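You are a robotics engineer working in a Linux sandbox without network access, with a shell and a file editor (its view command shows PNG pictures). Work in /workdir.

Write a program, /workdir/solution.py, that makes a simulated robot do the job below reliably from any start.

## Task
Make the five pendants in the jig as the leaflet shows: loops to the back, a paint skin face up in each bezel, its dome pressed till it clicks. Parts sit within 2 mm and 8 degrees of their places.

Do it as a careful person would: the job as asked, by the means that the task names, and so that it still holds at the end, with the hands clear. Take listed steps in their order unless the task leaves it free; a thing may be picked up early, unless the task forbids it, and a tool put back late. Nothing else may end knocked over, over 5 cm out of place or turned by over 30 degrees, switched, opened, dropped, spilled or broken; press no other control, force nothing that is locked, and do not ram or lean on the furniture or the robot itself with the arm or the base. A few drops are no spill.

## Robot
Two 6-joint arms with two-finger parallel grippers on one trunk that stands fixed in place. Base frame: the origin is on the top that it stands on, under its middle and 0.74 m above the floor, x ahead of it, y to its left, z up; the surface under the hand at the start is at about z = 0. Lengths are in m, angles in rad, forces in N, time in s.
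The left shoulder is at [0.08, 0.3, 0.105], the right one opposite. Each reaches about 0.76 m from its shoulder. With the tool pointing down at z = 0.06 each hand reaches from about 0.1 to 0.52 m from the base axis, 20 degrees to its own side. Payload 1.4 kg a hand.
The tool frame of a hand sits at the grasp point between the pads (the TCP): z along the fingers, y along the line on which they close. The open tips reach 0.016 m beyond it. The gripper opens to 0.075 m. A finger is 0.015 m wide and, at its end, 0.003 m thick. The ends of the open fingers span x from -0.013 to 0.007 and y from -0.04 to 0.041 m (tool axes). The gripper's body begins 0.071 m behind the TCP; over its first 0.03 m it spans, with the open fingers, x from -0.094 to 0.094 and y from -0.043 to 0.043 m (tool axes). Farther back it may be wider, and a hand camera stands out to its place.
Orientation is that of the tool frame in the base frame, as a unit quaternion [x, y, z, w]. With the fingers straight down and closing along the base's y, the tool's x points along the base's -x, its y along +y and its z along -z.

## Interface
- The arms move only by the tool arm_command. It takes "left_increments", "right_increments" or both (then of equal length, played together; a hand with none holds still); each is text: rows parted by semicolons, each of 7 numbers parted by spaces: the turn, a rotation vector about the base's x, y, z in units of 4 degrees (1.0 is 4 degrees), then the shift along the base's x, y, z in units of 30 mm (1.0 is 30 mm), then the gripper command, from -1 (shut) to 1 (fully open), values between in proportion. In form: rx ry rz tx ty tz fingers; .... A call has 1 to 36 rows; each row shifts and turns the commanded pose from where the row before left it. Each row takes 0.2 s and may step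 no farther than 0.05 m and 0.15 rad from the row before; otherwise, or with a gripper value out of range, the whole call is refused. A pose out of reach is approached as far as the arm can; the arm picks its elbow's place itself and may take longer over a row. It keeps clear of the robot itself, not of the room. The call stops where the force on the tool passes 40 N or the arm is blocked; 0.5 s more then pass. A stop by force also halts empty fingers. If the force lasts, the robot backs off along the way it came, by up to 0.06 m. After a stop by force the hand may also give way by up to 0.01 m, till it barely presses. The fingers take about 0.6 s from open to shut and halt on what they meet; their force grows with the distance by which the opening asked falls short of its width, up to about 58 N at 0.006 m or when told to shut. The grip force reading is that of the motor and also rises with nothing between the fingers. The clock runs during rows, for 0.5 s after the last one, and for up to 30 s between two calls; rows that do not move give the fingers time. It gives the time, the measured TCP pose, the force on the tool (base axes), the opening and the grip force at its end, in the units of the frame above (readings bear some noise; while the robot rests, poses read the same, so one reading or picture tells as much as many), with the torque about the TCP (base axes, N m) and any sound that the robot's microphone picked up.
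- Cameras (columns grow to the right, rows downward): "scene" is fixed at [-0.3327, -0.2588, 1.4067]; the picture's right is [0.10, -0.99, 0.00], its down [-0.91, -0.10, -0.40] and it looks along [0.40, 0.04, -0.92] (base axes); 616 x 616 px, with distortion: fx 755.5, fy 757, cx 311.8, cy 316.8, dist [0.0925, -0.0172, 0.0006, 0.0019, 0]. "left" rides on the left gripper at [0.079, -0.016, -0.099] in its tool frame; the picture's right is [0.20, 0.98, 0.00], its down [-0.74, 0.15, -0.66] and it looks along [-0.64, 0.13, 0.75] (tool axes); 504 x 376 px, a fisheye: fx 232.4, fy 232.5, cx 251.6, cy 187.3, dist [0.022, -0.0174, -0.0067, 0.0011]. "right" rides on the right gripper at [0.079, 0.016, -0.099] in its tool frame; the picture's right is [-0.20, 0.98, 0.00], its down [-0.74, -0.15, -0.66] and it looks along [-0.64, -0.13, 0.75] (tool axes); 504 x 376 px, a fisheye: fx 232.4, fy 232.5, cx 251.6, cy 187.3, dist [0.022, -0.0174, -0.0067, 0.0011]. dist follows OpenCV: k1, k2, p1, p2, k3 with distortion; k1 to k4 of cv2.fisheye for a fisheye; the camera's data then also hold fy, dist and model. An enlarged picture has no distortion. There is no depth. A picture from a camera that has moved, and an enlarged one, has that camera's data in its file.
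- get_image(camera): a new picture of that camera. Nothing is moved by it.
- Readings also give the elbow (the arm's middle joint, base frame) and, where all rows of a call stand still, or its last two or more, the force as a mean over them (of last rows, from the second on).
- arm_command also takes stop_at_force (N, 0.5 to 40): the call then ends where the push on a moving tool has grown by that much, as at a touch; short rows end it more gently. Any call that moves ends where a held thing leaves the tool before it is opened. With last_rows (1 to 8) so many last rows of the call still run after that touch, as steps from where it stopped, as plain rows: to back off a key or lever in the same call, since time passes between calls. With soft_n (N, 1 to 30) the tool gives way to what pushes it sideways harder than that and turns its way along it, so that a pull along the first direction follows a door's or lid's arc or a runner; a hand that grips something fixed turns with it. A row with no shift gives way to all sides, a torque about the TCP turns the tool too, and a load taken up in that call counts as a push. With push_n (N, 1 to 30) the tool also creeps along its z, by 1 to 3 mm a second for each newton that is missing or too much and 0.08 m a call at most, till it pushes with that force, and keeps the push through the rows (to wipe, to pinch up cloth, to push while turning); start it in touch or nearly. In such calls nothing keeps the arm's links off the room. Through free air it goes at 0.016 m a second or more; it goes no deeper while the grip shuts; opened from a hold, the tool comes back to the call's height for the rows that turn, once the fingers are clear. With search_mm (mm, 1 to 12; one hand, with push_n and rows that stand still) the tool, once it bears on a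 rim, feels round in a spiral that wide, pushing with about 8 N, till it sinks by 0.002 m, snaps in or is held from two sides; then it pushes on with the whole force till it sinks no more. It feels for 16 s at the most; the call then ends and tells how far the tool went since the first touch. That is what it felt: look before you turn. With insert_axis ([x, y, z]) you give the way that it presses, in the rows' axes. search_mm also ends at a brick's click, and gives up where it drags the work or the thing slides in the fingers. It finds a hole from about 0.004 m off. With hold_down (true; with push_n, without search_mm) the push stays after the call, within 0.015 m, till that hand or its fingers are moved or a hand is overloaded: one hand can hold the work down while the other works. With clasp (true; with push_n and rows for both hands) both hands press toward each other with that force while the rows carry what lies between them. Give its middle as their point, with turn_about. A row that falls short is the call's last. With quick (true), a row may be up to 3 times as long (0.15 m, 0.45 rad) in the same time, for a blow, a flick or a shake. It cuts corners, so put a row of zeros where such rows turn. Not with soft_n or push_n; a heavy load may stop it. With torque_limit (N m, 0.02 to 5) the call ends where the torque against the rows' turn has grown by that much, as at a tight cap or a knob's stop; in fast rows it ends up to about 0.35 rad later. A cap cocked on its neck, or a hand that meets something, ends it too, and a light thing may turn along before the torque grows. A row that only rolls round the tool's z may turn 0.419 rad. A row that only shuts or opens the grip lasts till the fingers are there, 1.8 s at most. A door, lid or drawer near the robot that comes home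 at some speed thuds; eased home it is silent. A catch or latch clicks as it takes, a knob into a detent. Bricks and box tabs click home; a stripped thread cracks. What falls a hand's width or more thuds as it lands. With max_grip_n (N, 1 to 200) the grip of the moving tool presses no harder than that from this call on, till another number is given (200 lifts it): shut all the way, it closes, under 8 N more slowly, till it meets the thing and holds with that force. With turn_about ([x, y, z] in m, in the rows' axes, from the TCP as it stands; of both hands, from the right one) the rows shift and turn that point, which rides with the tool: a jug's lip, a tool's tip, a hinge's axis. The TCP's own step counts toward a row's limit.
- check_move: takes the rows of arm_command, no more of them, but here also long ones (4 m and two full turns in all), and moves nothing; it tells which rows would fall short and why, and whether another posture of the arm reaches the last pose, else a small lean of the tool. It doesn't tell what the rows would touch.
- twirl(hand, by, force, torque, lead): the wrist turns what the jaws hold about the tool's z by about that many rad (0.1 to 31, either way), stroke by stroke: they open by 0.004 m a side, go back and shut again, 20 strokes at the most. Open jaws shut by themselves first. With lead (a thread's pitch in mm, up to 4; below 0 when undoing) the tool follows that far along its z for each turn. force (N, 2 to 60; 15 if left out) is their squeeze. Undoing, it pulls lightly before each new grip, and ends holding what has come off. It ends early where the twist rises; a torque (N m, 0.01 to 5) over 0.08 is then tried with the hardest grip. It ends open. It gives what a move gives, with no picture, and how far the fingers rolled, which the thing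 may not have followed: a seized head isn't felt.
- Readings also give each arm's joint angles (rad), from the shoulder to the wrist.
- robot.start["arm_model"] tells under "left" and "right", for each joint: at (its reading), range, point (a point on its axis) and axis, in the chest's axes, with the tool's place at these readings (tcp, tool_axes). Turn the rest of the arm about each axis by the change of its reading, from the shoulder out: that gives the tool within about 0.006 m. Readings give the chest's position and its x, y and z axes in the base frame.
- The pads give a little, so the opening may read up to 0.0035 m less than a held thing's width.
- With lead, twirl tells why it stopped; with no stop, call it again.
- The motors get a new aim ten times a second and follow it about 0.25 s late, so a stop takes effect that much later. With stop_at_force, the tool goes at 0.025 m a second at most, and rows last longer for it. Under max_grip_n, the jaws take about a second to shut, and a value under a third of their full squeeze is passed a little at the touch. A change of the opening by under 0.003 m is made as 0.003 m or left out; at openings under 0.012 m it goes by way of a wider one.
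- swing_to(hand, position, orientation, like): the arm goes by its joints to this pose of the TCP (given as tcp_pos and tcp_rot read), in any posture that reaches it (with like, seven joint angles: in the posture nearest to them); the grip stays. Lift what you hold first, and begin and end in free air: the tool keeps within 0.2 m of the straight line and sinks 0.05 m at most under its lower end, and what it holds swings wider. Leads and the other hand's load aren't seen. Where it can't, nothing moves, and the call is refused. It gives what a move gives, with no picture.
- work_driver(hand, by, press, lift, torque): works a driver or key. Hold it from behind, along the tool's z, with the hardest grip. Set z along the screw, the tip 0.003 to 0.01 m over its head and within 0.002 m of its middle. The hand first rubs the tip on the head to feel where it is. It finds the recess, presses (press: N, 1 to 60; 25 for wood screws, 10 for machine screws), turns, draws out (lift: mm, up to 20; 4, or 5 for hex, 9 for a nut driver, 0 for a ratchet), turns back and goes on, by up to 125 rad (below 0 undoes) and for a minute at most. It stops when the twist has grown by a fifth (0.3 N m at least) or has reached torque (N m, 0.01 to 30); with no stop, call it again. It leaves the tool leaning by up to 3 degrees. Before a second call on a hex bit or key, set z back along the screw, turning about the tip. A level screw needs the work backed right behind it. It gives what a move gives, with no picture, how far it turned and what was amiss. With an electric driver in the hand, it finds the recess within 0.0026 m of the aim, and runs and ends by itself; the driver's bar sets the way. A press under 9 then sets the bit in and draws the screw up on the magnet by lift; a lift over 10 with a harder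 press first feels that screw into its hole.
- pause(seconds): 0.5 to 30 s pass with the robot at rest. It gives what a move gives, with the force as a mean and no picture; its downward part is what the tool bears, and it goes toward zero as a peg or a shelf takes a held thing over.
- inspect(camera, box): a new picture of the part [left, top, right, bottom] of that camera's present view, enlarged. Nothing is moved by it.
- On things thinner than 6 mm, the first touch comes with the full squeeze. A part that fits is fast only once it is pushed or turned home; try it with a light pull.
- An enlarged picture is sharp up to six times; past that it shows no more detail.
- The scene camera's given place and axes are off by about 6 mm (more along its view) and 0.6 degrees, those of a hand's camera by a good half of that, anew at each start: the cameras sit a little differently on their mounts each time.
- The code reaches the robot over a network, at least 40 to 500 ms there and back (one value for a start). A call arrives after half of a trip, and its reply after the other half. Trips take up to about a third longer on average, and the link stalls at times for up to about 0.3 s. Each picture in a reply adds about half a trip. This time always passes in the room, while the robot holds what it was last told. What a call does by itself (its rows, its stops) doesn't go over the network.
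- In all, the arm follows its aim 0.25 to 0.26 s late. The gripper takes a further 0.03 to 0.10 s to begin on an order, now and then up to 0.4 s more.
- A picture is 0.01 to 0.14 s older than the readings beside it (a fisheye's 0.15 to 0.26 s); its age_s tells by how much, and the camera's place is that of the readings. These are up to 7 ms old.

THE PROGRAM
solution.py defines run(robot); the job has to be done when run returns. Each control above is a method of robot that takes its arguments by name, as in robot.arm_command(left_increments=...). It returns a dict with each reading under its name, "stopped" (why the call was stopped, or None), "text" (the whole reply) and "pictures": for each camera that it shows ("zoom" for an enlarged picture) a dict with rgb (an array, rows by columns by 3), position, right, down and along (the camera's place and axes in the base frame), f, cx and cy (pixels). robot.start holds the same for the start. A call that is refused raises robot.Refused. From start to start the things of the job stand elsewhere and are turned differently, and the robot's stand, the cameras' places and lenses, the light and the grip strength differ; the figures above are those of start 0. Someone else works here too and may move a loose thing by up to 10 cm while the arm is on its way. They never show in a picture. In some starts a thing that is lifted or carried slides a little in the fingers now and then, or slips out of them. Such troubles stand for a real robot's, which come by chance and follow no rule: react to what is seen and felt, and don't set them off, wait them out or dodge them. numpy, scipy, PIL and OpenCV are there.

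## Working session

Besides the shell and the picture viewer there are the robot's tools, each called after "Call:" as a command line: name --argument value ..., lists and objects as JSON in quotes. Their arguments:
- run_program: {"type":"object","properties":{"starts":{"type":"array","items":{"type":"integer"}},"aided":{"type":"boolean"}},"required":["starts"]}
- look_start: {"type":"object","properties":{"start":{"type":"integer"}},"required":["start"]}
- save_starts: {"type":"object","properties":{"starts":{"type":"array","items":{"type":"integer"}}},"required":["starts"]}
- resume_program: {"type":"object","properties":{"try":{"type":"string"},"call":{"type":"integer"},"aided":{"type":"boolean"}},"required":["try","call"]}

Start 0 reads:
time_s: 0.0
left_tcp_pos: [0.3981, 0.2952, 0.1245]
left_tcp_rot: [-0.001, 1.0, -0.004, -0.006]
left_contact_force: [-0.3, 0.0, 0.4]
left_torque: [-0.01, 0.03, -0.01]
left_width: 0.0751
left_grasp_force: 0.0
left_joint angles: [0.009, 0.445, 0.0, 1.283, 1.426, 1.564, 0.01]
left_elbow: [0.1939, 0.2989, 0.3431]
right_tcp_pos: [0.3992, -0.296, 0.1272]
right_tcp_rot: [0.002, 1.0, 0.004, -0.01]
right_contact_force: [0.5, 0.2, 1.0]
right_torque: [0.01, 0.03, 0.01]
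right_width: 0.0751
right_grasp_force: 0.1
right_joint angles: [0.007, 0.459, 0.0, 1.253, 1.449, 1.564, 0.01]
right_elbow: [0.1969, -0.299, 0.342]
chest position: [0.0001, 0.0001, 0.1051]
chest axes: [[1.0, 0.0, 0.0], [0.0, 1.0, 0.0], [0.0, 0.0, 1.0]]
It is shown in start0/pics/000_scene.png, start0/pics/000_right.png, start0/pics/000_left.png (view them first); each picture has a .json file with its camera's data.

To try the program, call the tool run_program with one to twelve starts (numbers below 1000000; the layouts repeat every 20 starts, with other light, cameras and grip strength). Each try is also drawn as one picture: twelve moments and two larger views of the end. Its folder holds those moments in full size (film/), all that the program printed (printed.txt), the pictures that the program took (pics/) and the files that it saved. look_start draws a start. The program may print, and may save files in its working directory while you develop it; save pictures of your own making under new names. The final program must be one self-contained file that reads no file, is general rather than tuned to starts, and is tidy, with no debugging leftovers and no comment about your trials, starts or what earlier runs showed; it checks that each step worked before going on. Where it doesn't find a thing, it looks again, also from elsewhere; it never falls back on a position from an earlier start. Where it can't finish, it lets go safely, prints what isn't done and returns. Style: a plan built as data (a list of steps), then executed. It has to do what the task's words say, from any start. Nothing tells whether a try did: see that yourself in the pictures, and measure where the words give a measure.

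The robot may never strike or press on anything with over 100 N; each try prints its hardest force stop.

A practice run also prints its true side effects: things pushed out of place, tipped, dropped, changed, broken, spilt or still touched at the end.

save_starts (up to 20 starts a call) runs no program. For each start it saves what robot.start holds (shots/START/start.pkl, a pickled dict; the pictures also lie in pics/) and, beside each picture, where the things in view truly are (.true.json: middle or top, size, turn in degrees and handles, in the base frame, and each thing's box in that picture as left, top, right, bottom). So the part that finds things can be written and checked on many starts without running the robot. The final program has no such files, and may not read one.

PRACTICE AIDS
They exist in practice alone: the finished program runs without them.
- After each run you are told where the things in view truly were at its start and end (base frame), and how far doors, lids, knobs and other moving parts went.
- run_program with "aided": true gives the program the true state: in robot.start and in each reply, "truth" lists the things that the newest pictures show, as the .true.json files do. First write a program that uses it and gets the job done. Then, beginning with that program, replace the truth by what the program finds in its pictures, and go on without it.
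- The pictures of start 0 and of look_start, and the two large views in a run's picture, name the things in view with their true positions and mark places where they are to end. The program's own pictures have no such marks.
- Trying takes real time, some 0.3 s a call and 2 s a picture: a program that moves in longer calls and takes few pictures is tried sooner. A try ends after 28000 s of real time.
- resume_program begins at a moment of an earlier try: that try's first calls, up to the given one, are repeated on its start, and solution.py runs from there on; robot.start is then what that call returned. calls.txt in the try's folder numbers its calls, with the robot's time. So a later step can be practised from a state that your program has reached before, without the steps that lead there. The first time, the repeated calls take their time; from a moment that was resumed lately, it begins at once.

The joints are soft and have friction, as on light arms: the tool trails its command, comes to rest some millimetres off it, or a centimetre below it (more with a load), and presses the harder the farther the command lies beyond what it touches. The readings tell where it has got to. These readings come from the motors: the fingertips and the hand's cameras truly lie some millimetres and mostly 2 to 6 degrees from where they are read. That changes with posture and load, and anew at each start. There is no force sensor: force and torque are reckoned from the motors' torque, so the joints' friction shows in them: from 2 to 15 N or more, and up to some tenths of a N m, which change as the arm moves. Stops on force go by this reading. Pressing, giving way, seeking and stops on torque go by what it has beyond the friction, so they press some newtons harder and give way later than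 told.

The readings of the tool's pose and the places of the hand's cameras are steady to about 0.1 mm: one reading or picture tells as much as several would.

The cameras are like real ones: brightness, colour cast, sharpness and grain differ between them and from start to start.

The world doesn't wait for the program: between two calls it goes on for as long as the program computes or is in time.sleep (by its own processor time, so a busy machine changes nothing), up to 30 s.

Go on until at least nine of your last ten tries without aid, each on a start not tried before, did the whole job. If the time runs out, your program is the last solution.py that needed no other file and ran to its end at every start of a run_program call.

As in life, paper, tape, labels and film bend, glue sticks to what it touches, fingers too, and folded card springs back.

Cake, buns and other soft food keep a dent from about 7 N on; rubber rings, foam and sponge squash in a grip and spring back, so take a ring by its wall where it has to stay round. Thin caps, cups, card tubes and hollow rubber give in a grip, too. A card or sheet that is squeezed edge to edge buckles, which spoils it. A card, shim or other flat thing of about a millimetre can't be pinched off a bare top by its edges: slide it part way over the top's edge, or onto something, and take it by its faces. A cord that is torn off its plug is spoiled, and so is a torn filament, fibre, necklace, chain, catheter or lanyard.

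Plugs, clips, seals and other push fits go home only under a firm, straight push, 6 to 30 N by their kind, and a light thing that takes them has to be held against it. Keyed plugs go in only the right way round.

```bash
cd /workdir; ls -laR . | head -60; cat start0/pics/*.json; nproc; free -g; python3 -V
```

```text
.:
total 16
drwxr-xr-x  4 agent agent 4096 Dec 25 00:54 .
drwxr-xr-x 22 root  root  4096 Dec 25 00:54 ..
drwxr-xr-x  2 agent agent 4096 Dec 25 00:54 pics
drwxr-xr-x  3 agent agent 4096 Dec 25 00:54 start0

./pics:
total 8
drwxr-xr-x 2 agent agent 4096 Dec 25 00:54 .
drwxr-xr-x 4 agent agent 4096 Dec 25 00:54 ..

./start0:
total 12
drwxr-xr-x 3 agent agent 4096 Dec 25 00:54 .
drwxr-xr-x 4 agent agent 4096 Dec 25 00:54 ..
drwxr-xr-x 2 agent agent 4096 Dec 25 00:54 pics

./start0/pics:
total 940
drwxr-xr-x 2 agent agent   4096 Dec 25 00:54 .
drwxr-xr-x 3 agent agent   4096 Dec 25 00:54 ..
-rw-r--r-- 1 agent agent    272 Jan  1  1970 000_left.json
-rw-r--r-- 1 agent agent 201652 Jan  1  1970 000_left.png
-rw-r--r-- 1 agent agent    274 Jan  1  1970 000_right.json
-rw-r--r-- 1 agent agent 210225 Jan  1  1970 000_right.png
-rw-r--r-- 1 agent agent    276 Jan  1  1970 000_scene.json
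-rw-r--r-- 1 agent agent 523832 Jan  1  1970 000_scene.png
{"position": [0.3208, 0.2784, 0.2244], "right": [-0.2075, 0.9783, -0.0028], "down": [0.7459, 0.16, 0.6465], "along": [0.6329, 0.132, -0.7629], "f": 232.4, "cx": 251.6, "cy": 187.3, "fy": 232.5, "dist": [0.022, -0.0174, -0.0067, 0.0011], "model": "fisheye", "age_s": 0.164}{"position": [0.3222, -0.2795, 0.228], "right": [0.2045, 0.9789, 0.0039], "down": [0.7509, -0.1595, 0.6409], "along": [0.628, -0.1282, -0.7676], "f": 232.4, "cx": 251.6, "cy": 187.3, "fy": 232.5, "dist": [0.022, -0.0174, -0.0067, 0.0011], "model": "fisheye", "age_s": 0.188}{"position": [-0.3327, -0.2588, 1.4067], "right": [0.105, -0.9945, 0.0], "down": [-0.9119, -0.0963, -0.3989], "along": [0.3967, 0.0419, -0.917], "f": 755.5, "cx": 311.8, "cy": 316.8, "fy": 757.0, "dist": [0.0925, -0.0172, 0.0006, 0.0019, 0], "model": "radial", "age_s": 0.102}2
               total        used        free      shared  buff/cache   available
Mem:               3           0           3           0           0           3
Swap:              0           0           0
Python 3.13.15
```

View /workdir/start0/pics/000_scene.png

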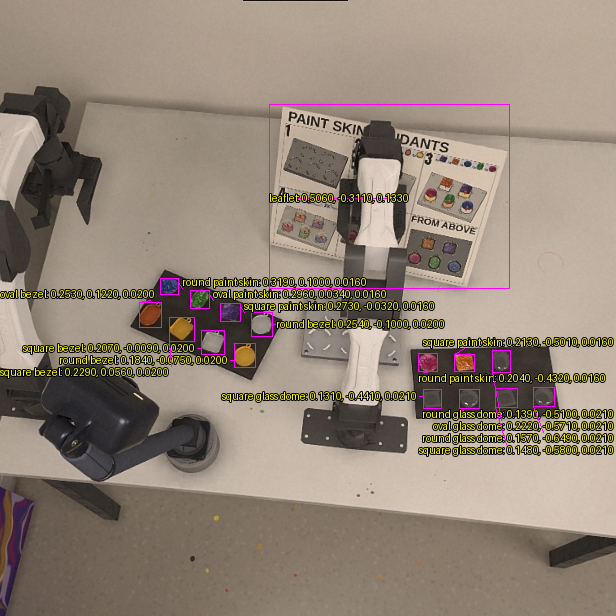

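View /workdir/start0/pics/000_left.png

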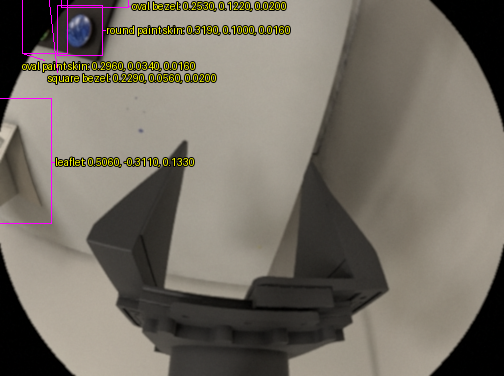

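View /workdir/start0/pics/000_right.png

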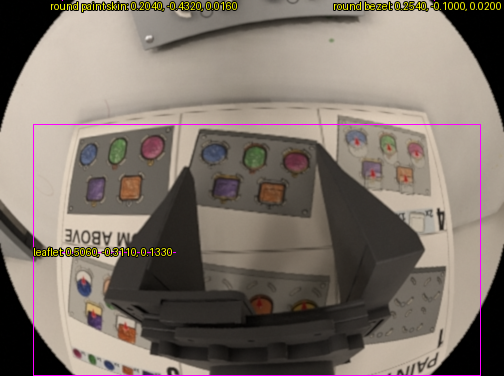

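Call:
save_starts --starts '[0,1,2,3,4,5,6,7,8,9,10,11,12,13,14,15,16,17,18,19]'

```text
shots/0: start.pkl, pics/000_scene.true.json, pics/000_right.true.json, pics/000_left.true.json
shots/1: start.pkl, pics/000_scene.true.json, pics/000_right.true.json, pics/000_left.true.json
shots/2: start.pkl, pics/000_scene.true.json, pics/000_right.true.json, pics/000_left.true.json
shots/3: start.pkl, pics/000_scene.true.json, pics/000_right.true.json, pics/000_left.true.json
shots/4: start.pkl, pics/000_scene.true.json, pics/000_right.true.json, pics/000_left.true.json
shots/5: start.pkl, pics/000_scene.true.json, pics/000_right.true.json, pics/000_left.true.json
shots/6: start.pkl, pics/000_scene.true.json, pics/000_right.true.json, pics/000_left.true.json
shots/7: start.pkl, pics/000_scene.true.json, pics/000_right.true.json, pics/000_left.true.json
shots/8: start.pkl, pics/000_scene.true.json, pics/000_right.true.json, pics/000_left.true.json
shots/9: start.pkl, pics/000_scene.true.json, pics/000_right.true.json, pics/000_left.true.json
shots/10: start.pkl, pics/000_scene.true.json, pics/000_right.true.json, pics/000_left.true.json
shots/11: start.pkl, pics/000_scene.true.json, pics/000_right.true.json, pics/000_left.true.json
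shots/12: start.pkl, pics/000_scene.true.json, pics/000_right.true.json, pics/000_left.true.json
shots/13: start.pkl, pics/000_scene.true.json, pics/000_right.true.json, pics/000_left.true.json
shots/14: start.pkl, pics/000_scene.true.json, pics/000_right.true.json, pics/000_left.true.json
shots/15: start.pkl, pics/000_scene.true.json, pics/000_right.true.json, pics/000_left.true.json
shots/16: start.pkl, pics/000_scene.true.json, pics/000_right.true.json, pics/000_left.true.json
shots/17: start.pkl, pics/000_scene.true.json, pics/000_right.true.json, pics/000_left.true.json
shots/18: start.pkl, pics/000_scene.true.json, pics/000_right.true.json, pics/000_left.true.json
shots/19: start.pkl, pics/000_scene.true.json, pics/000_right.true.json, pics/000_left.true.json
```

Call:
look_start --start 1

```text
time_s: 0.0
left_tcp_pos: [0.3975, 0.2944, 0.1074]
left_tcp_rot: [0.001, 1.0, -0.006, -0.007]
left_contact_force: [0.0, -1.8, -0.5]
left_torque: [-0.01, -0.01, 0.02]
left_width: 0.0749
left_grasp_force: 0.0
left_joint angles: [0.01, 0.442, 0.0, 1.354, 1.36, 1.559, 0.007]
left_elbow: [0.1932, 0.2991, 0.3441]
right_tcp_pos: [0.3981, -0.2962, 0.1236]
right_tcp_rot: [0.001, 1.0, 0.001, -0.005]
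right_contact_force: [0.4, 0.2, -0.6]
right_torque: [-0.02, 0.01, 0.03]
right_width: 0.0749
right_grasp_force: 0.0
right_joint angles: [0.01, 0.443, 0.0, 1.288, 1.419, 1.569, 0.012]
right_elbow: [0.1929, -0.299, 0.344]
chest position: [-0.0001, -0.0, 0.1051]
chest axes: [[1.0, 0.0, 0.0], [0.0, 1.0, 0.0], [0.0, 0.0, 1.0]]
pictures: runs/002_start1/pics/000_scene.png, runs/002_start1/pics/000_right.png, runs/002_start1/pics/000_left.png
```

```bash
cd /workdir; ls -R shots/0 runs; python3 -c "
import json
for n in ['scene','right']:
  d=json.load(open('shots/0/pics/000_%s.true.json'%n))
  print(type(d))
  for x in (d if isinstance(d,list) else d.items()): print(x)
"; python3 -c "
import pickle
d=pickle.load(open('shots/0/start.pkl','rb'))
for k,v in d.items():
  if k=='pictures':
    for c,p in v.items(): print(c,{a:(b if a!='rgb' else b.shape) for a,b in p.items()})
  else: print(k,repr(v))
"; pip list 2>/dev/null
```

```text
runs:
002_start1

runs/002_start1:
pics

runs/002_start1/pics:
000_left.json
000_left.png
000_right.json
000_right.png
000_scene.json
000_scene.png

shots/0:
pics
start.pkl

shots/0/pics:
000_left.json
000_left.png
000_left.true.json
000_right.json
000_right.png
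000_right.true.json
000_scene.json
000_scene.png
000_scene.true.json
<class 'dict'>
('time_s', 0.0)
('things', [{'name': 'round bezel', 'centre': [0.184, -0.075, 0.02], 'size': [0.041, 0.049, 0.009], 'yaw': -101.0, 'tilt': 0, 'foot_top_z': [0.015, 0.024], 'box': [234, 343, 255, 367]}, {'name': 'round paint skin', 'centre': [0.204, -0.432, 0.016], 'size': [0.036, 0.036, 0.003], 'yaw': -93.0, 'tilt': 0, 'foot_top_z': [0.015, 0.018], 'box': [418, 353, 437, 371]}, {'name': 'oval bezel', 'centre': [0.253, 0.122, 0.02], 'size': [0.035, 0.055, 0.009], 'yaw': -115.0, 'tilt': 0, 'foot_top_z': [0.015, 0.024], 'box': [139, 302, 161, 327]}, {'name': 'oval paint skin', 'centre': [0.296, 0.034, 0.016], 'size': [0.03, 0.042, 0.003], 'yaw': -114.0, 'tilt': 0, 'foot_top_z': [0.015, 0.018], 'box': [190, 290, 209, 308]}, {'name': 'round bezel', 'centre': [0.254, -0.1, 0.02], 'size': [0.041, 0.049, 0.009], 'yaw': -105.0, 'tilt': 0, 'foot_top_z': [0.015, 0.024], 'box': [251, 312, 272, 336]}, {'name': 'round paint skin', 'centre': [0.319, 0.1, 0.016], 'size': [0.036, 0.036, 0.003], 'yaw': -109.0, 'tilt': 0, 'foot_top_z': [0.015, 0.018], 'box': [160, 278, 178, 294]}, {'name': 'square bezel', 'centre': [0.207, -0.009, 0.02], 'size': [0.038, 0.046, 0.009], 'yaw': -102.0, 'tilt': 0, 'foot_top_z': [0.015, 0.024], 'box': [201, 330, 224, 354]}, {'name': 'square paint skin', 'centre': [0.213, -0.501, 0.016], 'size': [0.033, 0.033, 0.003], 'yaw': -78.0, 'tilt': 0, 'foot_top_z': [0.015, 0.018], 'box': [454, 354, 474, 371]}, {'name': 'square bezel', 'centre': [0.229, 0.056, 0.02], 'size': [0.038, 0.046, 0.009], 'yaw': -121.0, 'tilt': 0, 'foot_top_z': [0.015, 0.024], 'box': [169, 317, 194, 341]}, {'name': 'square paint skin', 'centre': [0.273, -0.032, 0.016], 'size': [0.033, 0.033, 0.003], 'yaw': -99.0,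 'tilt': 0, 'foot_top_z': [0.015, 0.018], 'box': [220, 303, 240, 321]}, {'name': 'round glass dome', 'centre': [0.139, -0.51, 0.021], 'size': [0.036, 0.036, 0.012], 'yaw': -91.0, 'tilt': 0, 'foot_top_z': [0.015, 0.027], 'box': [459, 389, 479, 408]}, {'name': 'oval glass dome', 'centre': [0.222, -0.571, 0.021], 'size': [0.03, 0.042, 0.012], 'yaw': -87.0, 'tilt': 0, 'foot_top_z': [0.015, 0.027], 'box': [492, 350, 510, 372]}, {'name': 'round glass dome', 'centre': [0.157, -0.649, 0.021], 'size': [0.036, 0.036, 0.012], 'yaw': -83.0, 'tilt': 0, 'foot_top_z': [0.015, 0.027], 'box': [533, 387, 554, 406]}, {'name': 'square glass dome', 'centre': [0.131, -0.441, 0.021], 'size': [0.033, 0.033, 0.012], 'yaw': -79.0, 'tilt': 0, 'foot_top_z': [0.015, 0.027], 'box': [423, 389, 441, 408]}, {'name': 'square glass dome', 'centre': [0.148, -0.58, 0.021], 'size': [0.033, 0.033, 0.012], 'yaw': -75.0, 'tilt': 0, 'foot_top_z': [0.015, 0.027], 'box': [495, 388, 517, 407]}, {'name': 'leaflet', 'centre': [0.506, -0.311, 0.133], 'size': [0.42, 0.193, 0.265], 'yaw': -98.0, 'tilt': 0, 'foot_top_z': [0.0, 0.265], 'box': [269, 104, 509, 288]}])
<class 'dict'>
('time_s', 0.0)
('things', [{'name': 'round bezel', 'centre': [0.184, -0.075, 0.02], 'size': [0.041, 0.049, 0.009], 'yaw': -101.0, 'tilt': 0, 'foot_top_z': [0.015, 0.024]}, {'name': 'round paint skin', 'centre': [0.204, -0.432, 0.016], 'size': [0.036, 0.036, 0.003], 'yaw': -93.0, 'tilt': 0, 'foot_top_z': [0.015, 0.018], 'box': [50, -27, 75, -8]}, {'name': 'oval bezel', 'centre': [0.253, 0.122, 0.02], 'size': [0.035, 0.055, 0.009], 'yaw': -115.0, 'tilt': 0, 'foot_top_z': [0.015, 0.024]}, {'name': 'oval paint skin', 'centre': [0.296, 0.034, 0.016], 'size': [0.03, 0.042, 0.003], 'yaw': -114.0, 'tilt': 0, 'foot_top_z': [0.015, 0.018]}, {'name': 'round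 bezel', 'centre': [0.254, -0.1, 0.02], 'size': [0.041, 0.049, 0.009], 'yaw': -105.0, 'tilt': 0, 'foot_top_z': [0.015, 0.024], 'box': [428, -27, 440, -17]}, {'name': 'round paint skin', 'centre': [0.319, 0.1, 0.016], 'size': [0.036, 0.036, 0.003], 'yaw': -109.0, 'tilt': 0, 'foot_top_z': [0.015, 0.018]}, {'name': 'square bezel', 'centre': [0.207, -0.009, 0.02], 'size': [0.038, 0.046, 0.009], 'yaw': -102.0, 'tilt': 0, 'foot_top_z': [0.015, 0.024]}, {'name': 'square paint skin', 'centre': [0.213, -0.501, 0.016], 'size': [0.033, 0.033, 0.003], 'yaw': -78.0, 'tilt': 0, 'foot_top_z': [0.015, 0.018]}, {'name': 'square bezel', 'centre': [0.229, 0.056, 0.02], 'size': [0.038, 0.046, 0.009], 'yaw': -121.0, 'tilt': 0, 'foot_top_z': [0.015, 0.024]}, {'name': 'square paint skin', 'centre': [0.273, -0.032, 0.016], 'size': [0.033, 0.033, 0.003], 'yaw': -99.0, 'tilt': 0, 'foot_top_z': [0.015, 0.018]}, {'name': 'round glass dome', 'centre': [0.139, -0.51, 0.021], 'size': [0.036, 0.036, 0.012], 'yaw': -91.0, 'tilt': 0, 'foot_top_z': [0.015, 0.027]}, {'name': 'oval glass dome', 'centre': [0.222, -0.571, 0.021], 'size': [0.03, 0.042, 0.012], 'yaw': -87.0, 'tilt': 0, 'foot_top_z': [0.015, 0.027]}, {'name': 'round glass dome', 'centre': [0.157, -0.649, 0.021], 'size': [0.036, 0.036, 0.012], 'yaw': -83.0, 'tilt': 0, 'foot_top_z': [0.015, 0.027]}, {'name': 'square glass dome', 'centre': [0.131, -0.441, 0.021], 'size': [0.033, 0.033, 0.012], 'yaw': -79.0, 'tilt': 0, 'foot_top_z': [0.015, 0.027]}, {'name': 'square glass dome', 'centre': [0.148, -0.58, 0.021], 'size': [0.033, 0.033, 0.012], 'yaw': -75.0, 'tilt': 0, 'foot_top_z': [0.015, 0.027]}, {'name': 'leaflet', 'centre': [0.506, -0.311, 0.133], 'size': [0.42, 0.193, 0.265], 'yaw': -98.0, 'tilt': 0, 'foot_top_z': [0.0, 0.265], 'box': [33, 124, 480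, 375]}])
stopped None
text 'time_s: 0.0\nleft_tcp_pos: [0.3981, 0.2952, 0.1245]\nleft_tcp_rot: [-0.001, 1.0, -0.004, -0.006]\nleft_contact_force: [-0.3, 0.0, 0.4]\nleft_torque: [-0.01, 0.03, -0.01]\nleft_width: 0.0751\nleft_grasp_force: 0.0\nleft_joint angles: [0.009, 0.445, 0.0, 1.283, 1.426, 1.564, 0.01]\nleft_elbow: [0.1939, 0.2989, 0.3431]\nright_tcp_pos: [0.3992, -0.296, 0.1272]\nright_tcp_rot: [0.002, 1.0, 0.004, -0.01]\nright_contact_force: [0.5, 0.2, 1.0]\nright_torque: [0.01, 0.03, 0.01]\nright_width: 0.0751\nright_grasp_force: 0.1\nright_joint angles: [0.007, 0.459, 0.0, 1.253, 1.449, 1.564, 0.01]\nright_elbow: [0.1969, -0.299, 0.342]\nchest position: [0.0001, 0.0001, 0.1051]\nchest axes: [[1.0, 0.0, 0.0], [0.0, 1.0, 0.0], [0.0, 0.0, 1.0]]'
time_s 0.0
left_tcp_pos [0.3981, 0.2952, 0.1245]
left_tcp_rot [-0.001, 1.0, -0.004, -0.006]
left_contact_force [-0.3, 0.0, 0.4]
left_torque [-0.01, 0.03, -0.01]
left_width 0.0751
left_grasp_force 0.0
left_joint angles [0.009, 0.445, 0.0, 1.283, 1.426, 1.564, 0.01]
left_elbow [0.1939, 0.2989, 0.3431]
right_tcp_pos [0.3992, -0.296, 0.1272]
right_tcp_rot [0.002, 1.0, 0.004, -0.01]
right_contact_force [0.5, 0.2, 1.0]
right_torque [0.01, 0.03, 0.01]
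right_width 0.0751
right_grasp_force 0.1
right_joint angles [0.007, 0.459, 0.0, 1.253, 1.449, 1.564, 0.01]
right_elbow [0.1969, -0.299, 0.342]
chest position [0.0001, 0.0001, 0.1051]
chest axes [[1.0, 0.0, 0.0], [0.0, 1.0, 0.0], [0.0, 0.0, 1.0]]
scene {'position': array([-0.3327, -0.2588,  1.4067]), 'right': array([ 0.105 , -0.9945,  0.    ]), 'down': array([-0.9119, -0.0963, -0.3989]), 'along': array([ 0.3967,  0.0419, -0.917 ]), 'f': 755.5, 'cx': 311.8, 'cy': 316.8, 'fy': 757.0, 'dist': array([ 0.0925, -0.0172,  0.0006,  0.0019,  0.    ]), 'model': 'radial', 'age_s': 0.102, 'rgb': (616, 616, 3)}
right {'position': array([ 0.3222, -0.2795,  0.228 ]), 'right': array([0.2045, 0.9789, 0.0039]), 'down': array([ 0.7509, -0.1595,  0.6409]), 'along': array([ 0.628 , -0.1282, -0.7676]), 'f': 232.4, 'cx': 251.6, 'cy': 187.3, 'fy': 232.5, 'dist': array([ 0.022 , -0.0174, -0.0067,  0.0011]), 'model': 'fisheye', 'age_s': 0.188, 'rgb': (376, 504, 3)}
left {'position': array([0.3208, 0.2784, 0.2244]), 'right': array([-0.2075,  0.9783, -0.0028]), 'down': array([0.7459, 0.16  , 0.6465]), 'along': array([ 0.6329,  0.132 , -0.7629]), 'f': 232.4, 'cx': 251.6, 'cy': 187.3, 'fy': 232.5, 'dist': array([ 0.022 , -0.0174, -0.0067,  0.0011]), 'model': 'fisheye', 'age_s': 0.164, 'rgb': (376, 504, 3)}
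arm_model {'left': {'at': [0.00925, 0.44541, 0.0, 1.28282, 1.42593, 1.56347, 0.01134], 'range': [[-2.58309, 3.01942], [-1.53589, 2.05949], [0.0, 0.0], [0.03491, 3.05433], [-1.53589, 1.53589], [0.03491, 3.10669], [-2.05949, 2.05949]], 'point': [[0.06, 0.3, -0.0409], [0.08, 0.2998, 0.0], [0.08, 0.2998, 0.0], [0.1938, 0.2987, 0.2383], [0.4451, 0.2964, 0.2591], [0.4837, 0.2961, 0.1846], [0.4437, 0.2962, 0.1498]], 'axis': [[0.0, 0.0, -1.0], [0.0093, 1.0, 0.0], [0.0, 0.0, 0.0], [0.0093, 1.0, 0.0], [0.0093, 1.0, 0.0], [0.9999, -0.0093, -0.0127], [0.0127, 0.0073, 0.9999]], 'slides': [False, False, False, False, False, False, False], 'tcp': [0.3981, 0.2951, 0.0194], 'tool_axes': [[-0.9999, -0.002, 0.0127], [-0.0021, 1.0, -0.0073], [-0.0127, -0.0073, -0.9999]]}, 'right': {'at': [0.00716, 0.45867, 0.0, 1.2535, 1.44932, 1.56434, 0.011], 'range': [[-2.58309, 3.01942], [-1.53589, 2.05949], [0.0, 0.0], [0.03491, 3.05433], [-1.53589, 1.53589], [0.03491, 3.10669], [-2.05949, 2.05949]], 'point': [[0.06, -0.3, -0.0409], [0.08, -0.2998, 0.0], [0.08, -0.2998, 0.0], [0.1969, -0.299, 0.2367], [0.4479, -0.2972, 0.2616], [0.4859, -0.297, 0.1869], [0.4457, -0.297, 0.1523]], 'axis': [[0.0, 0.0, 1.0], [-0.0071, 1.0, 0.0], [0.0, 0.0, 0.0], [-0.0071, 1.0, 0.0], [-0.0071, 1.0, 0.0], [-0.9998, -0.0071, 0.0198], [-0.0199, 0.0064, -0.9998]], 'slides': [False, False, False, False, False, False, False], 'tcp': [0.3991, -0.296, 0.0222], 'tool_axes': [[-0.9998, 0.0039, 0.0199], [0.0041, 1.0, 0.0063], [-0.0199, 0.0064, -0.9998]]}}
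```

View /workdir/runs/002_start1/pics/000_scene.png

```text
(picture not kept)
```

```bash
cd /workdir; mkdir -p dev; cat > dev/sheet.py <<'E'
import pickle, numpy as np, cv2
for b in range(5):
    ims=[]
    for s in range(b*4,b*4+4):
        d=pickle.load(open(f'shots/{s}/start.pkl','rb'))
        im=d['pictures']['scene']['rgb'].copy()
        cv2.putText(im,str(s),(10,30),0,1,(255,0,0),2)
        ims.append(cv2.resize(im,(616,616)))
        p=d['pictures']['scene']
        print(s,im.shape,p['position'],p['along'],p['f'],d['pictures']['left']['rgb'].shape,d['pictures']['left']['f'],d['pictures']['left']['model'], d['right_tcp_pos'], d['chest position'])
    cv2.imwrite(f'dev/sheet{b}.png',np.vstack([np.hstack(ims[:2]),np.hstack(ims[2:])])[...,::-1])
E
python3 dev/sheet.py; pip list 2>/dev/null | head -40; python3 -c "import cv2,scipy,numpy;print(cv2.__version__,scipy.__version__,numpy.__version__)"
```

```text
0 (616, 616, 3) [-0.3327 -0.2588  1.4067] [ 0.3967  0.0419 -0.917 ] 755.5 (376, 504, 3) 232.4 fisheye [0.3992, -0.296, 0.1272] [0.0001, 0.0001, 0.1051]
1 (616, 616, 3) [-0.0497  0.0439  1.1098] [ 0.25   -0.1498 -0.9566] 551.6 (376, 504, 3) 232.4 fisheye [0.3981, -0.2962, 0.1236] [-0.0001, -0.0, 0.1051]
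2 (616, 616, 3) [-0.0777  0.2485  1.1297] [ 0.2092 -0.0236 -0.9776] 540.6 (376, 504, 3) 232.4 fisheye [0.3963, -0.2949, 0.1194] [0.0001, -0.0001, 0.105]
3 (616, 616, 3) [-0.0892 -0.1752  1.0288] [ 0.3053  0.1682 -0.9373] 602.7 (376, 504, 3) 232.4 fisheye [0.3969, -0.2957, 0.1201] [0.0, 0.0002, 0.105]
4 (616, 616, 3) [-0.2847 -0.3751  1.4229] [ 0.3622  0.1061 -0.9261] 825.4 (376, 504, 3) 232.4 fisheye [0.3971, -0.2957, 0.1192] [0.0001, 0.0002, 0.1052]
5 (616, 616, 3) [-0.0675  0.0229  1.0683] [ 0.2971 -0.0554 -0.9533] 680.0 (376, 504, 3) 232.4 fisheye [0.2025, -0.5231, 0.119] [-0.0001, -0.0001, 0.1051]
6 (616, 616, 3) [-0.1581 -0.1591  1.1201] [ 0.3071 -0.0106 -0.9516] 563.6 (376, 504, 3) 232.4 fisheye [0.3959, -0.2959, 0.1207] [-0.0001, 0.0, 0.1049]
7 (616, 616, 3) [-0.1418  0.0073  1.1034] [ 0.3035 -0.2202 -0.927 ] 730.1 (376, 504, 3) 232.4 fisheye [0.3957, -0.2955, 0.1203] [-0.0, 0.0001, 0.1048]
8 (616, 616, 3) [-0.1013 -0.1754  1.1137] [ 0.3    -0.0079 -0.9539] 536.7 (376, 504, 3) 232.4 fisheye [0.3058, -0.296, 0.1241] [-0.0001, 0.0003, 0.1049]
9 (616, 616, 3) [-0.311  -0.7635  0.8054] [ 0.4695  0.5092 -0.7213] 691.9 (376, 504, 3) 232.4 fisheye [0.3987, -0.2957, 0.127] [-0.0001, 0.0001, 0.1049]
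10 (616, 616, 3) [-0.0576 -0.0241  1.1051] [ 0.2709 -0.0327 -0.962 ] 613.7 (376, 504, 3) 232.4 fisheye [0.1828, -0.5321, 0.1185] [0.0002, 0.0, 0.1049]
11 (616, 616, 3) [-0.2424 -0.2996  1.4486] [ 0.3216  0.0747 -0.9439] 831.3 (376, 504, 3) 232.4 fisheye [0.1435, -0.5592, 0.1176] [-0.0001, -0.0001, 0.1051]
12 (616, 616, 3) [-0.3112 -0.381   1.4238] [ 0.3982  0.1047 -0.9113] 781.8 (376, 504, 3) 232.4 fisheye [0.3891, -0.2216, 0.1263] [-0.0, 0.0002, 0.105]
13 (616, 616, 3) [-0.2273  0.1195  1.4128] [ 0.2993 -0.2581 -0.9186] 831.3 (376, 504, 3) 232.4 fisheye [0.3879, -0.2217, 0.1191] [-0.0001, 0.0, 0.105]
14 (616, 616, 3) [-0.4858 -0.799   0.6538] [ 0.6496  0.5413 -0.5339] 561.5 (376, 504, 3) 232.4 fisheye [0.3984, -0.2953, 0.1275] [-0.0, 0.0, 0.105]
15 (616, 616, 3) [-0.2442 -0.3217  1.3265] [ 0.3202  0.2383 -0.9169] 831.3 (376, 504, 3) 232.4 fisheye [0.3984, -0.2955, 0.1192] [-0.0, 0.0001, 0.1049]
16 (616, 616, 3) [-0.0417  0.0704  1.1131] [ 0.2522 -0.1159 -0.9607] 638.6 (376, 504, 3) 232.4 fisheye [0.0858, -0.6409, 0.1247] [-0.0001, -0.0001, 0.105]
17 (616, 616, 3) [-0.0132  0.0198  1.0428] [ 0.2396 -0.0807 -0.9675] 581.1 (376, 504, 3) 232.4 fisheye [0.3998, -0.2952, 0.1264] [0.0001, -0.0001, 0.105]
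18 (616, 616, 3) [-0.0388 -0.0272  1.063 ] [ 0.2553  0.0134 -0.9668] 576.1 (376, 504, 3) 232.4 fisheye [0.3964, -0.2953, 0.1222] [-0.0002, -0.0002, 0.1049]
19 (616, 616, 3) [-0.0816 -0.3507  1.1356] [ 0.2899  0.144  -0.9462] 615.1 (376, 504, 3) 232.4 fisheye [0.394, -0.2952, 0.1227] [0.0001, -0.0001, 0.1051]
4.12.0 1.16.1 2.3.5
```

View /workdir/dev/sheet0.png

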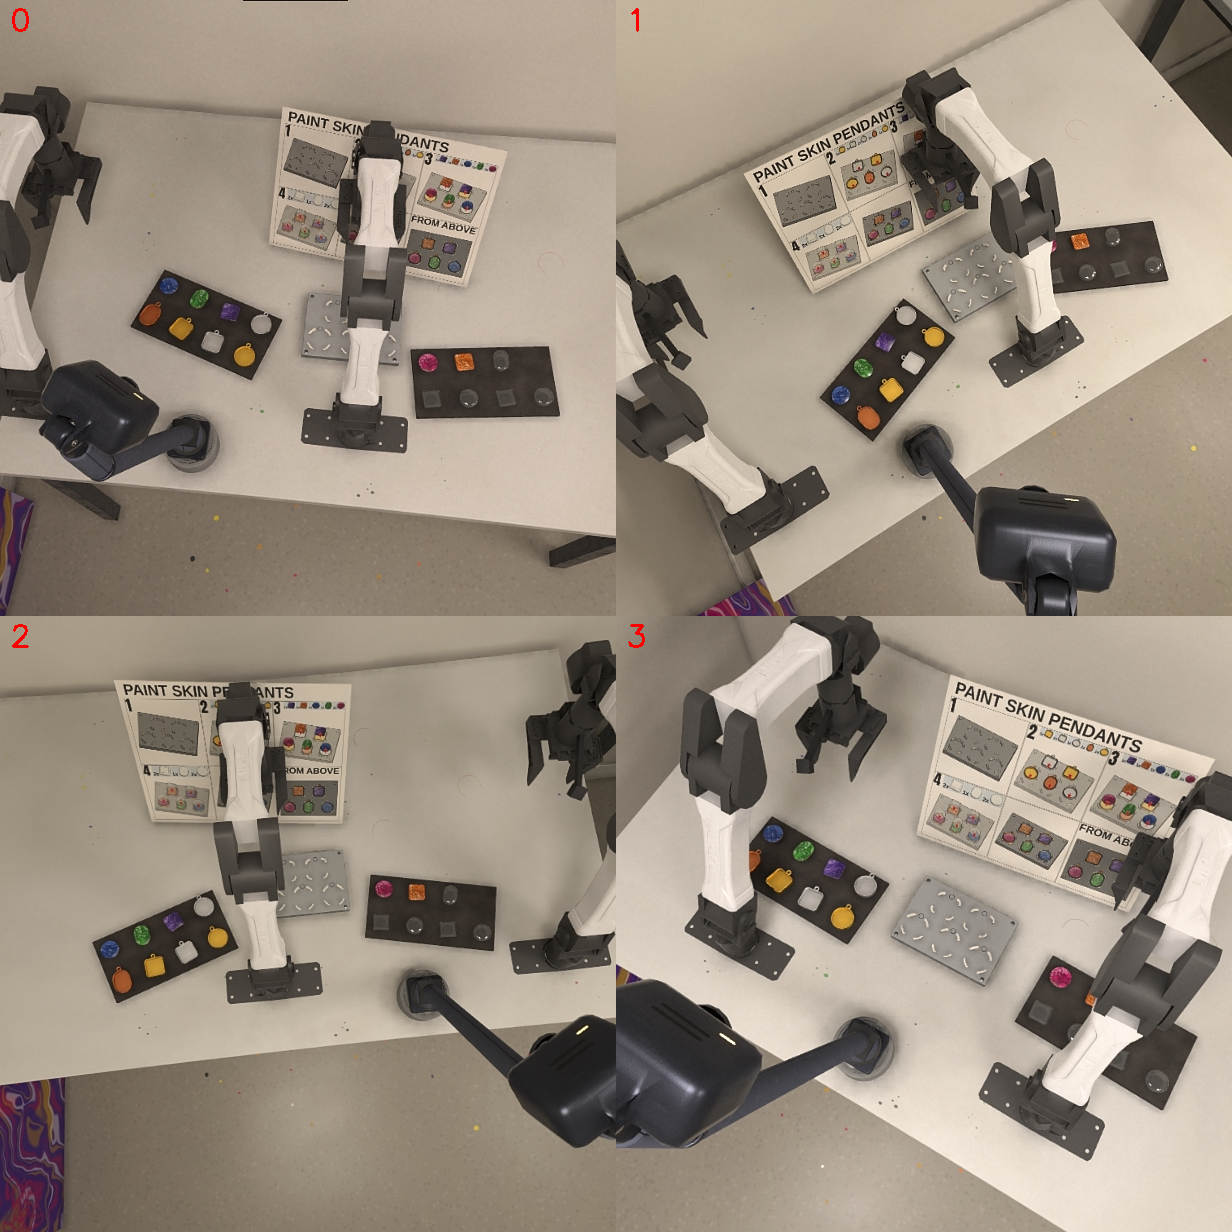

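View /workdir/dev/sheet1.png

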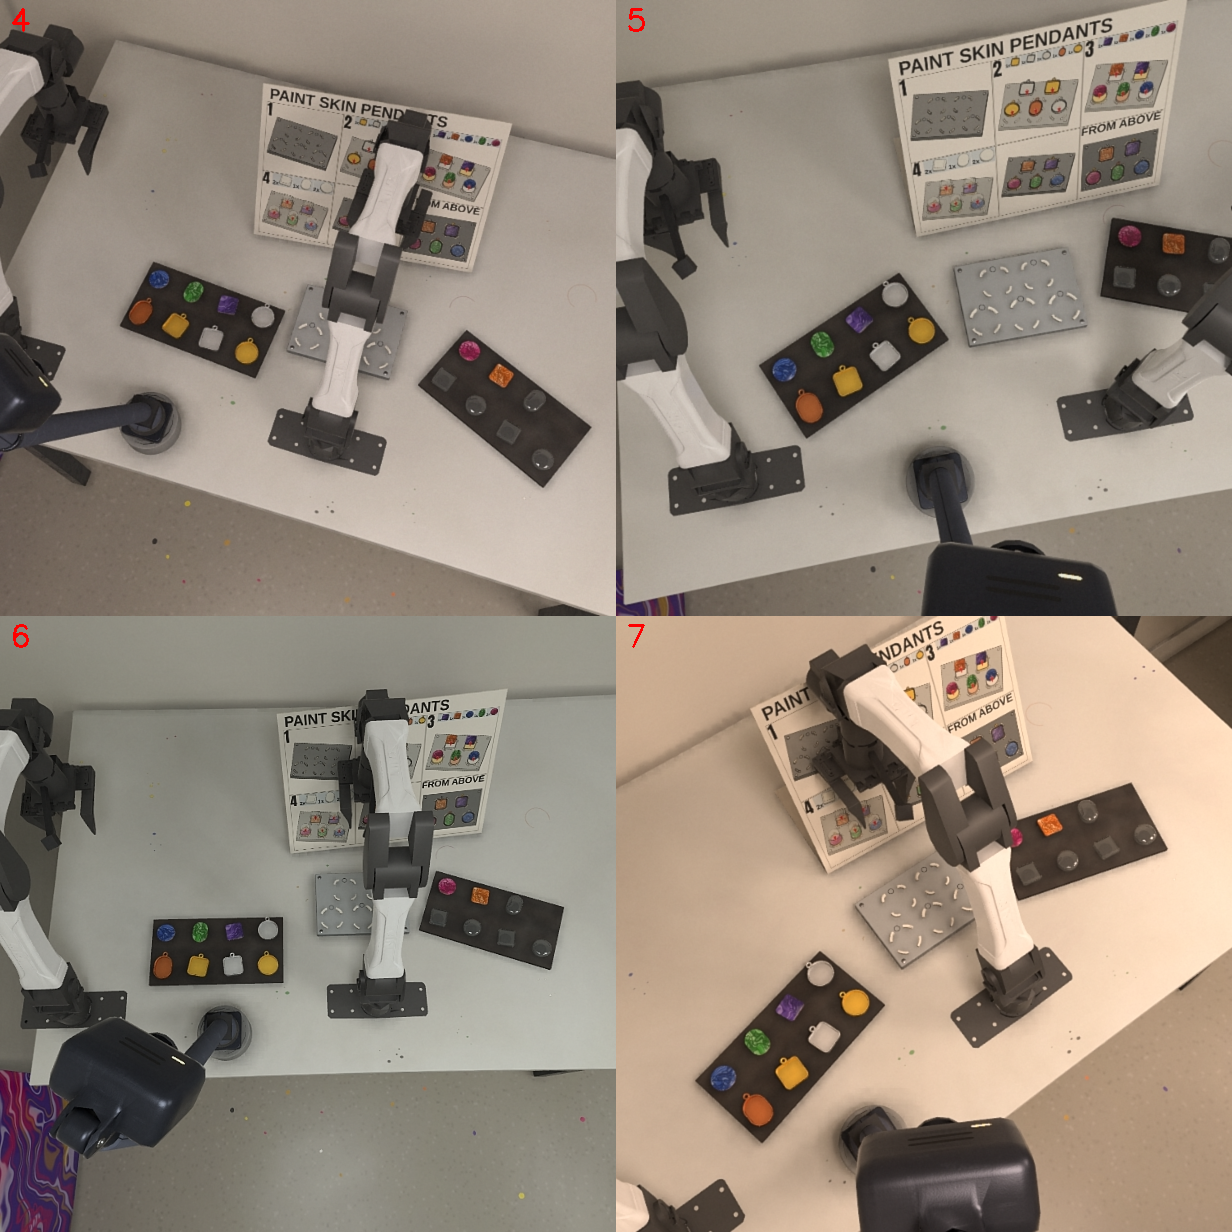

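View /workdir/dev/sheet2.png

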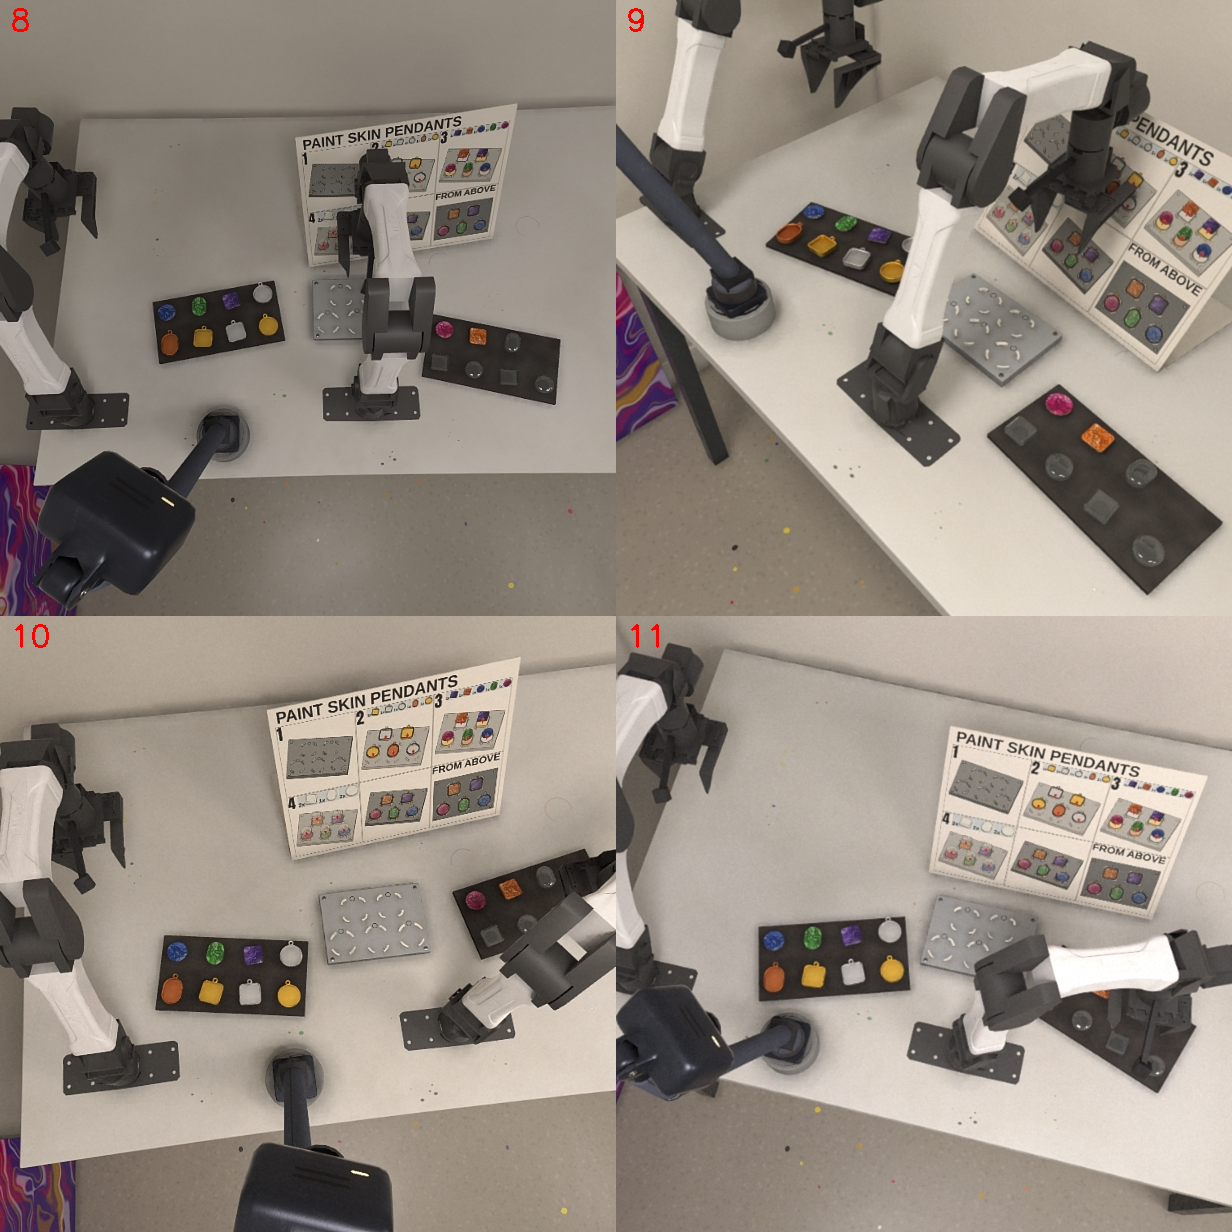

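View /workdir/dev/sheet3.png

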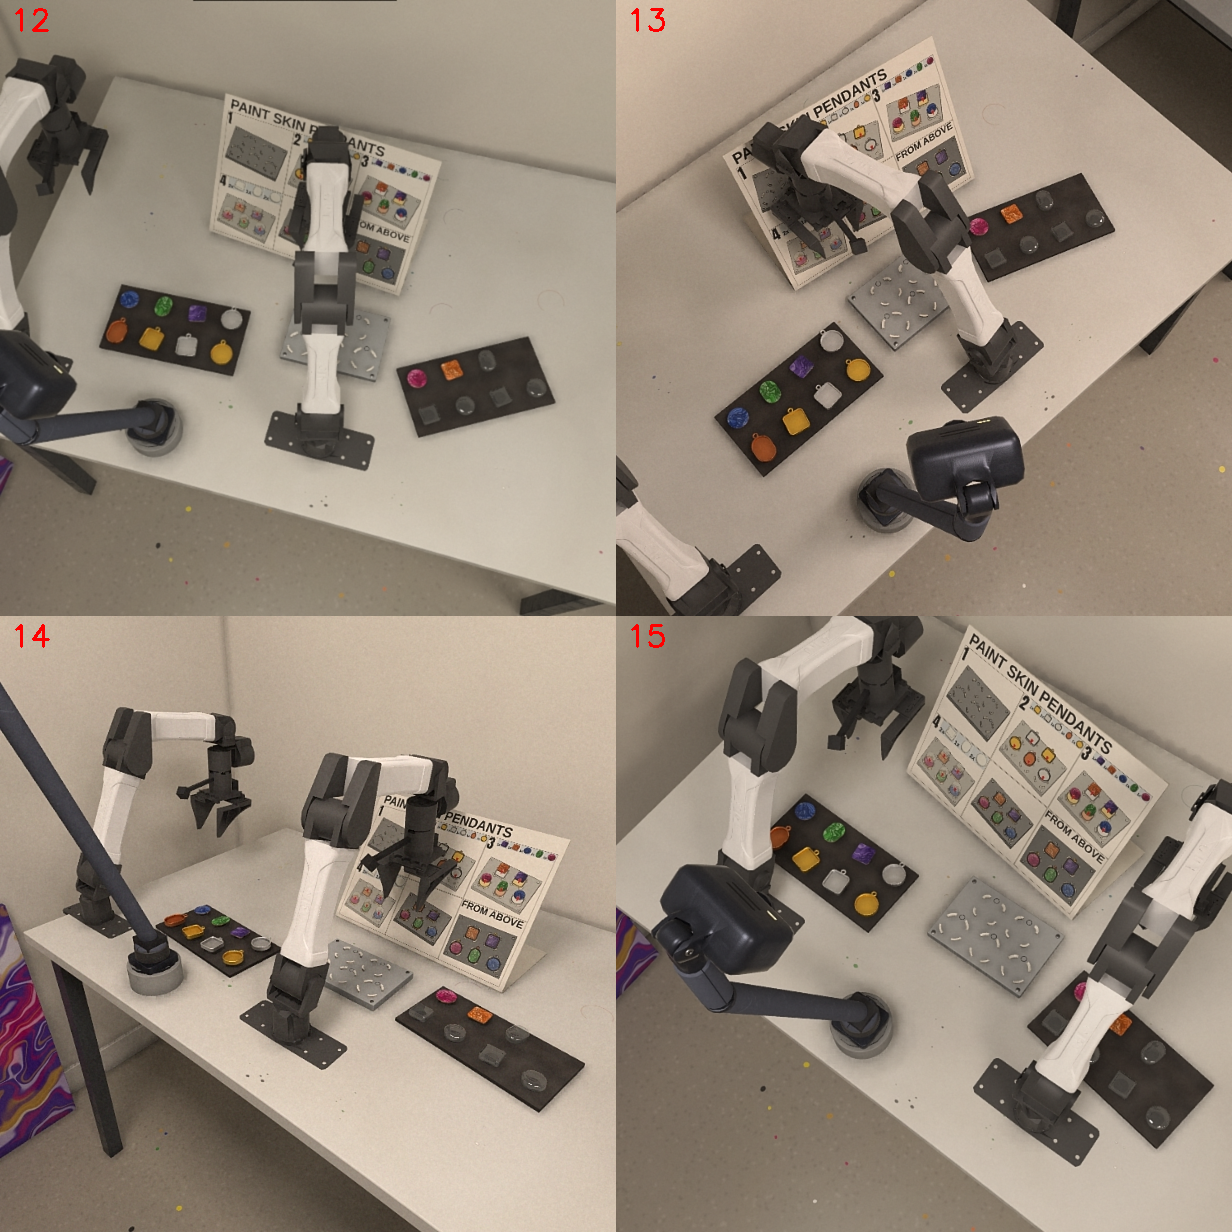

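View /workdir/dev/sheet4.png

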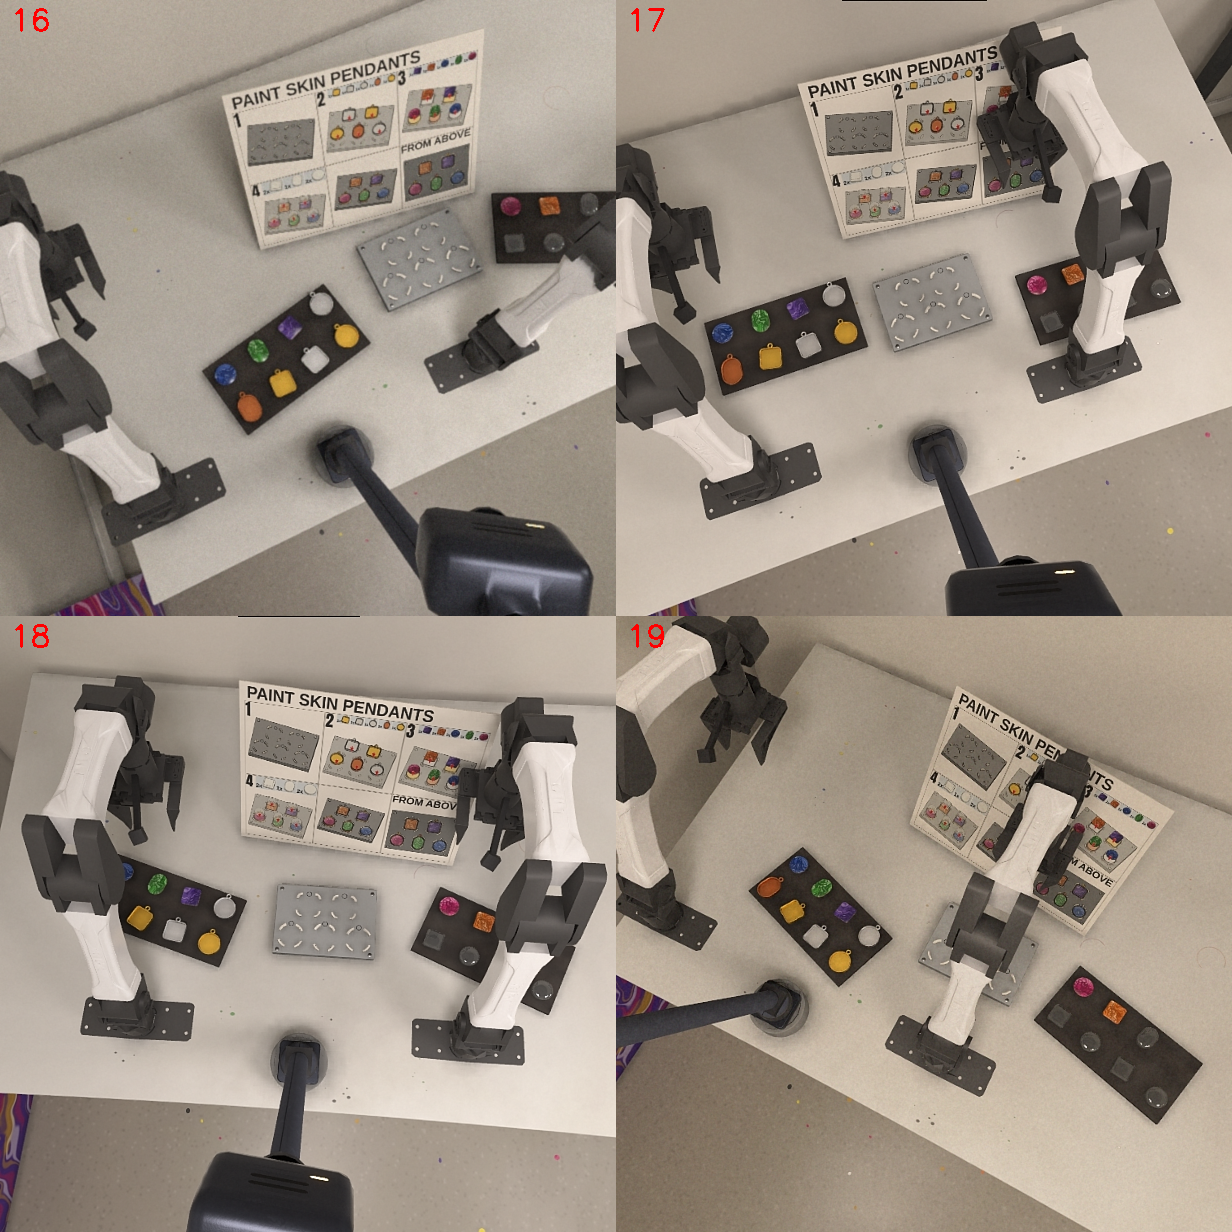

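```bash
cd /workdir; cat > solution.py <<'E'
import pickle
def run(robot):
    print(robot.start.get('truth'))
    print([m for m in dir(robot) if not m.startswith('_')])
    for box in ([265,0,585,245],[270,50,380,160],[365,35,475,145],[460,10,570,120],[280,140,390,250],[370,120,480,230],[455,100,565,210],[330,235,480,360],[140,330,250,440],[230,265,340,375],[480,210,616,330]):
        r=robot.inspect(camera='scene',box=box)
        print(r['text'], r.keys(), {k:(v if k!='rgb' else v.shape) for k,v in r['pictures']['zoom'].items()})
    r=robot.get_image(camera='left'); print(r['text'])
E
```

```text
(no output)
```

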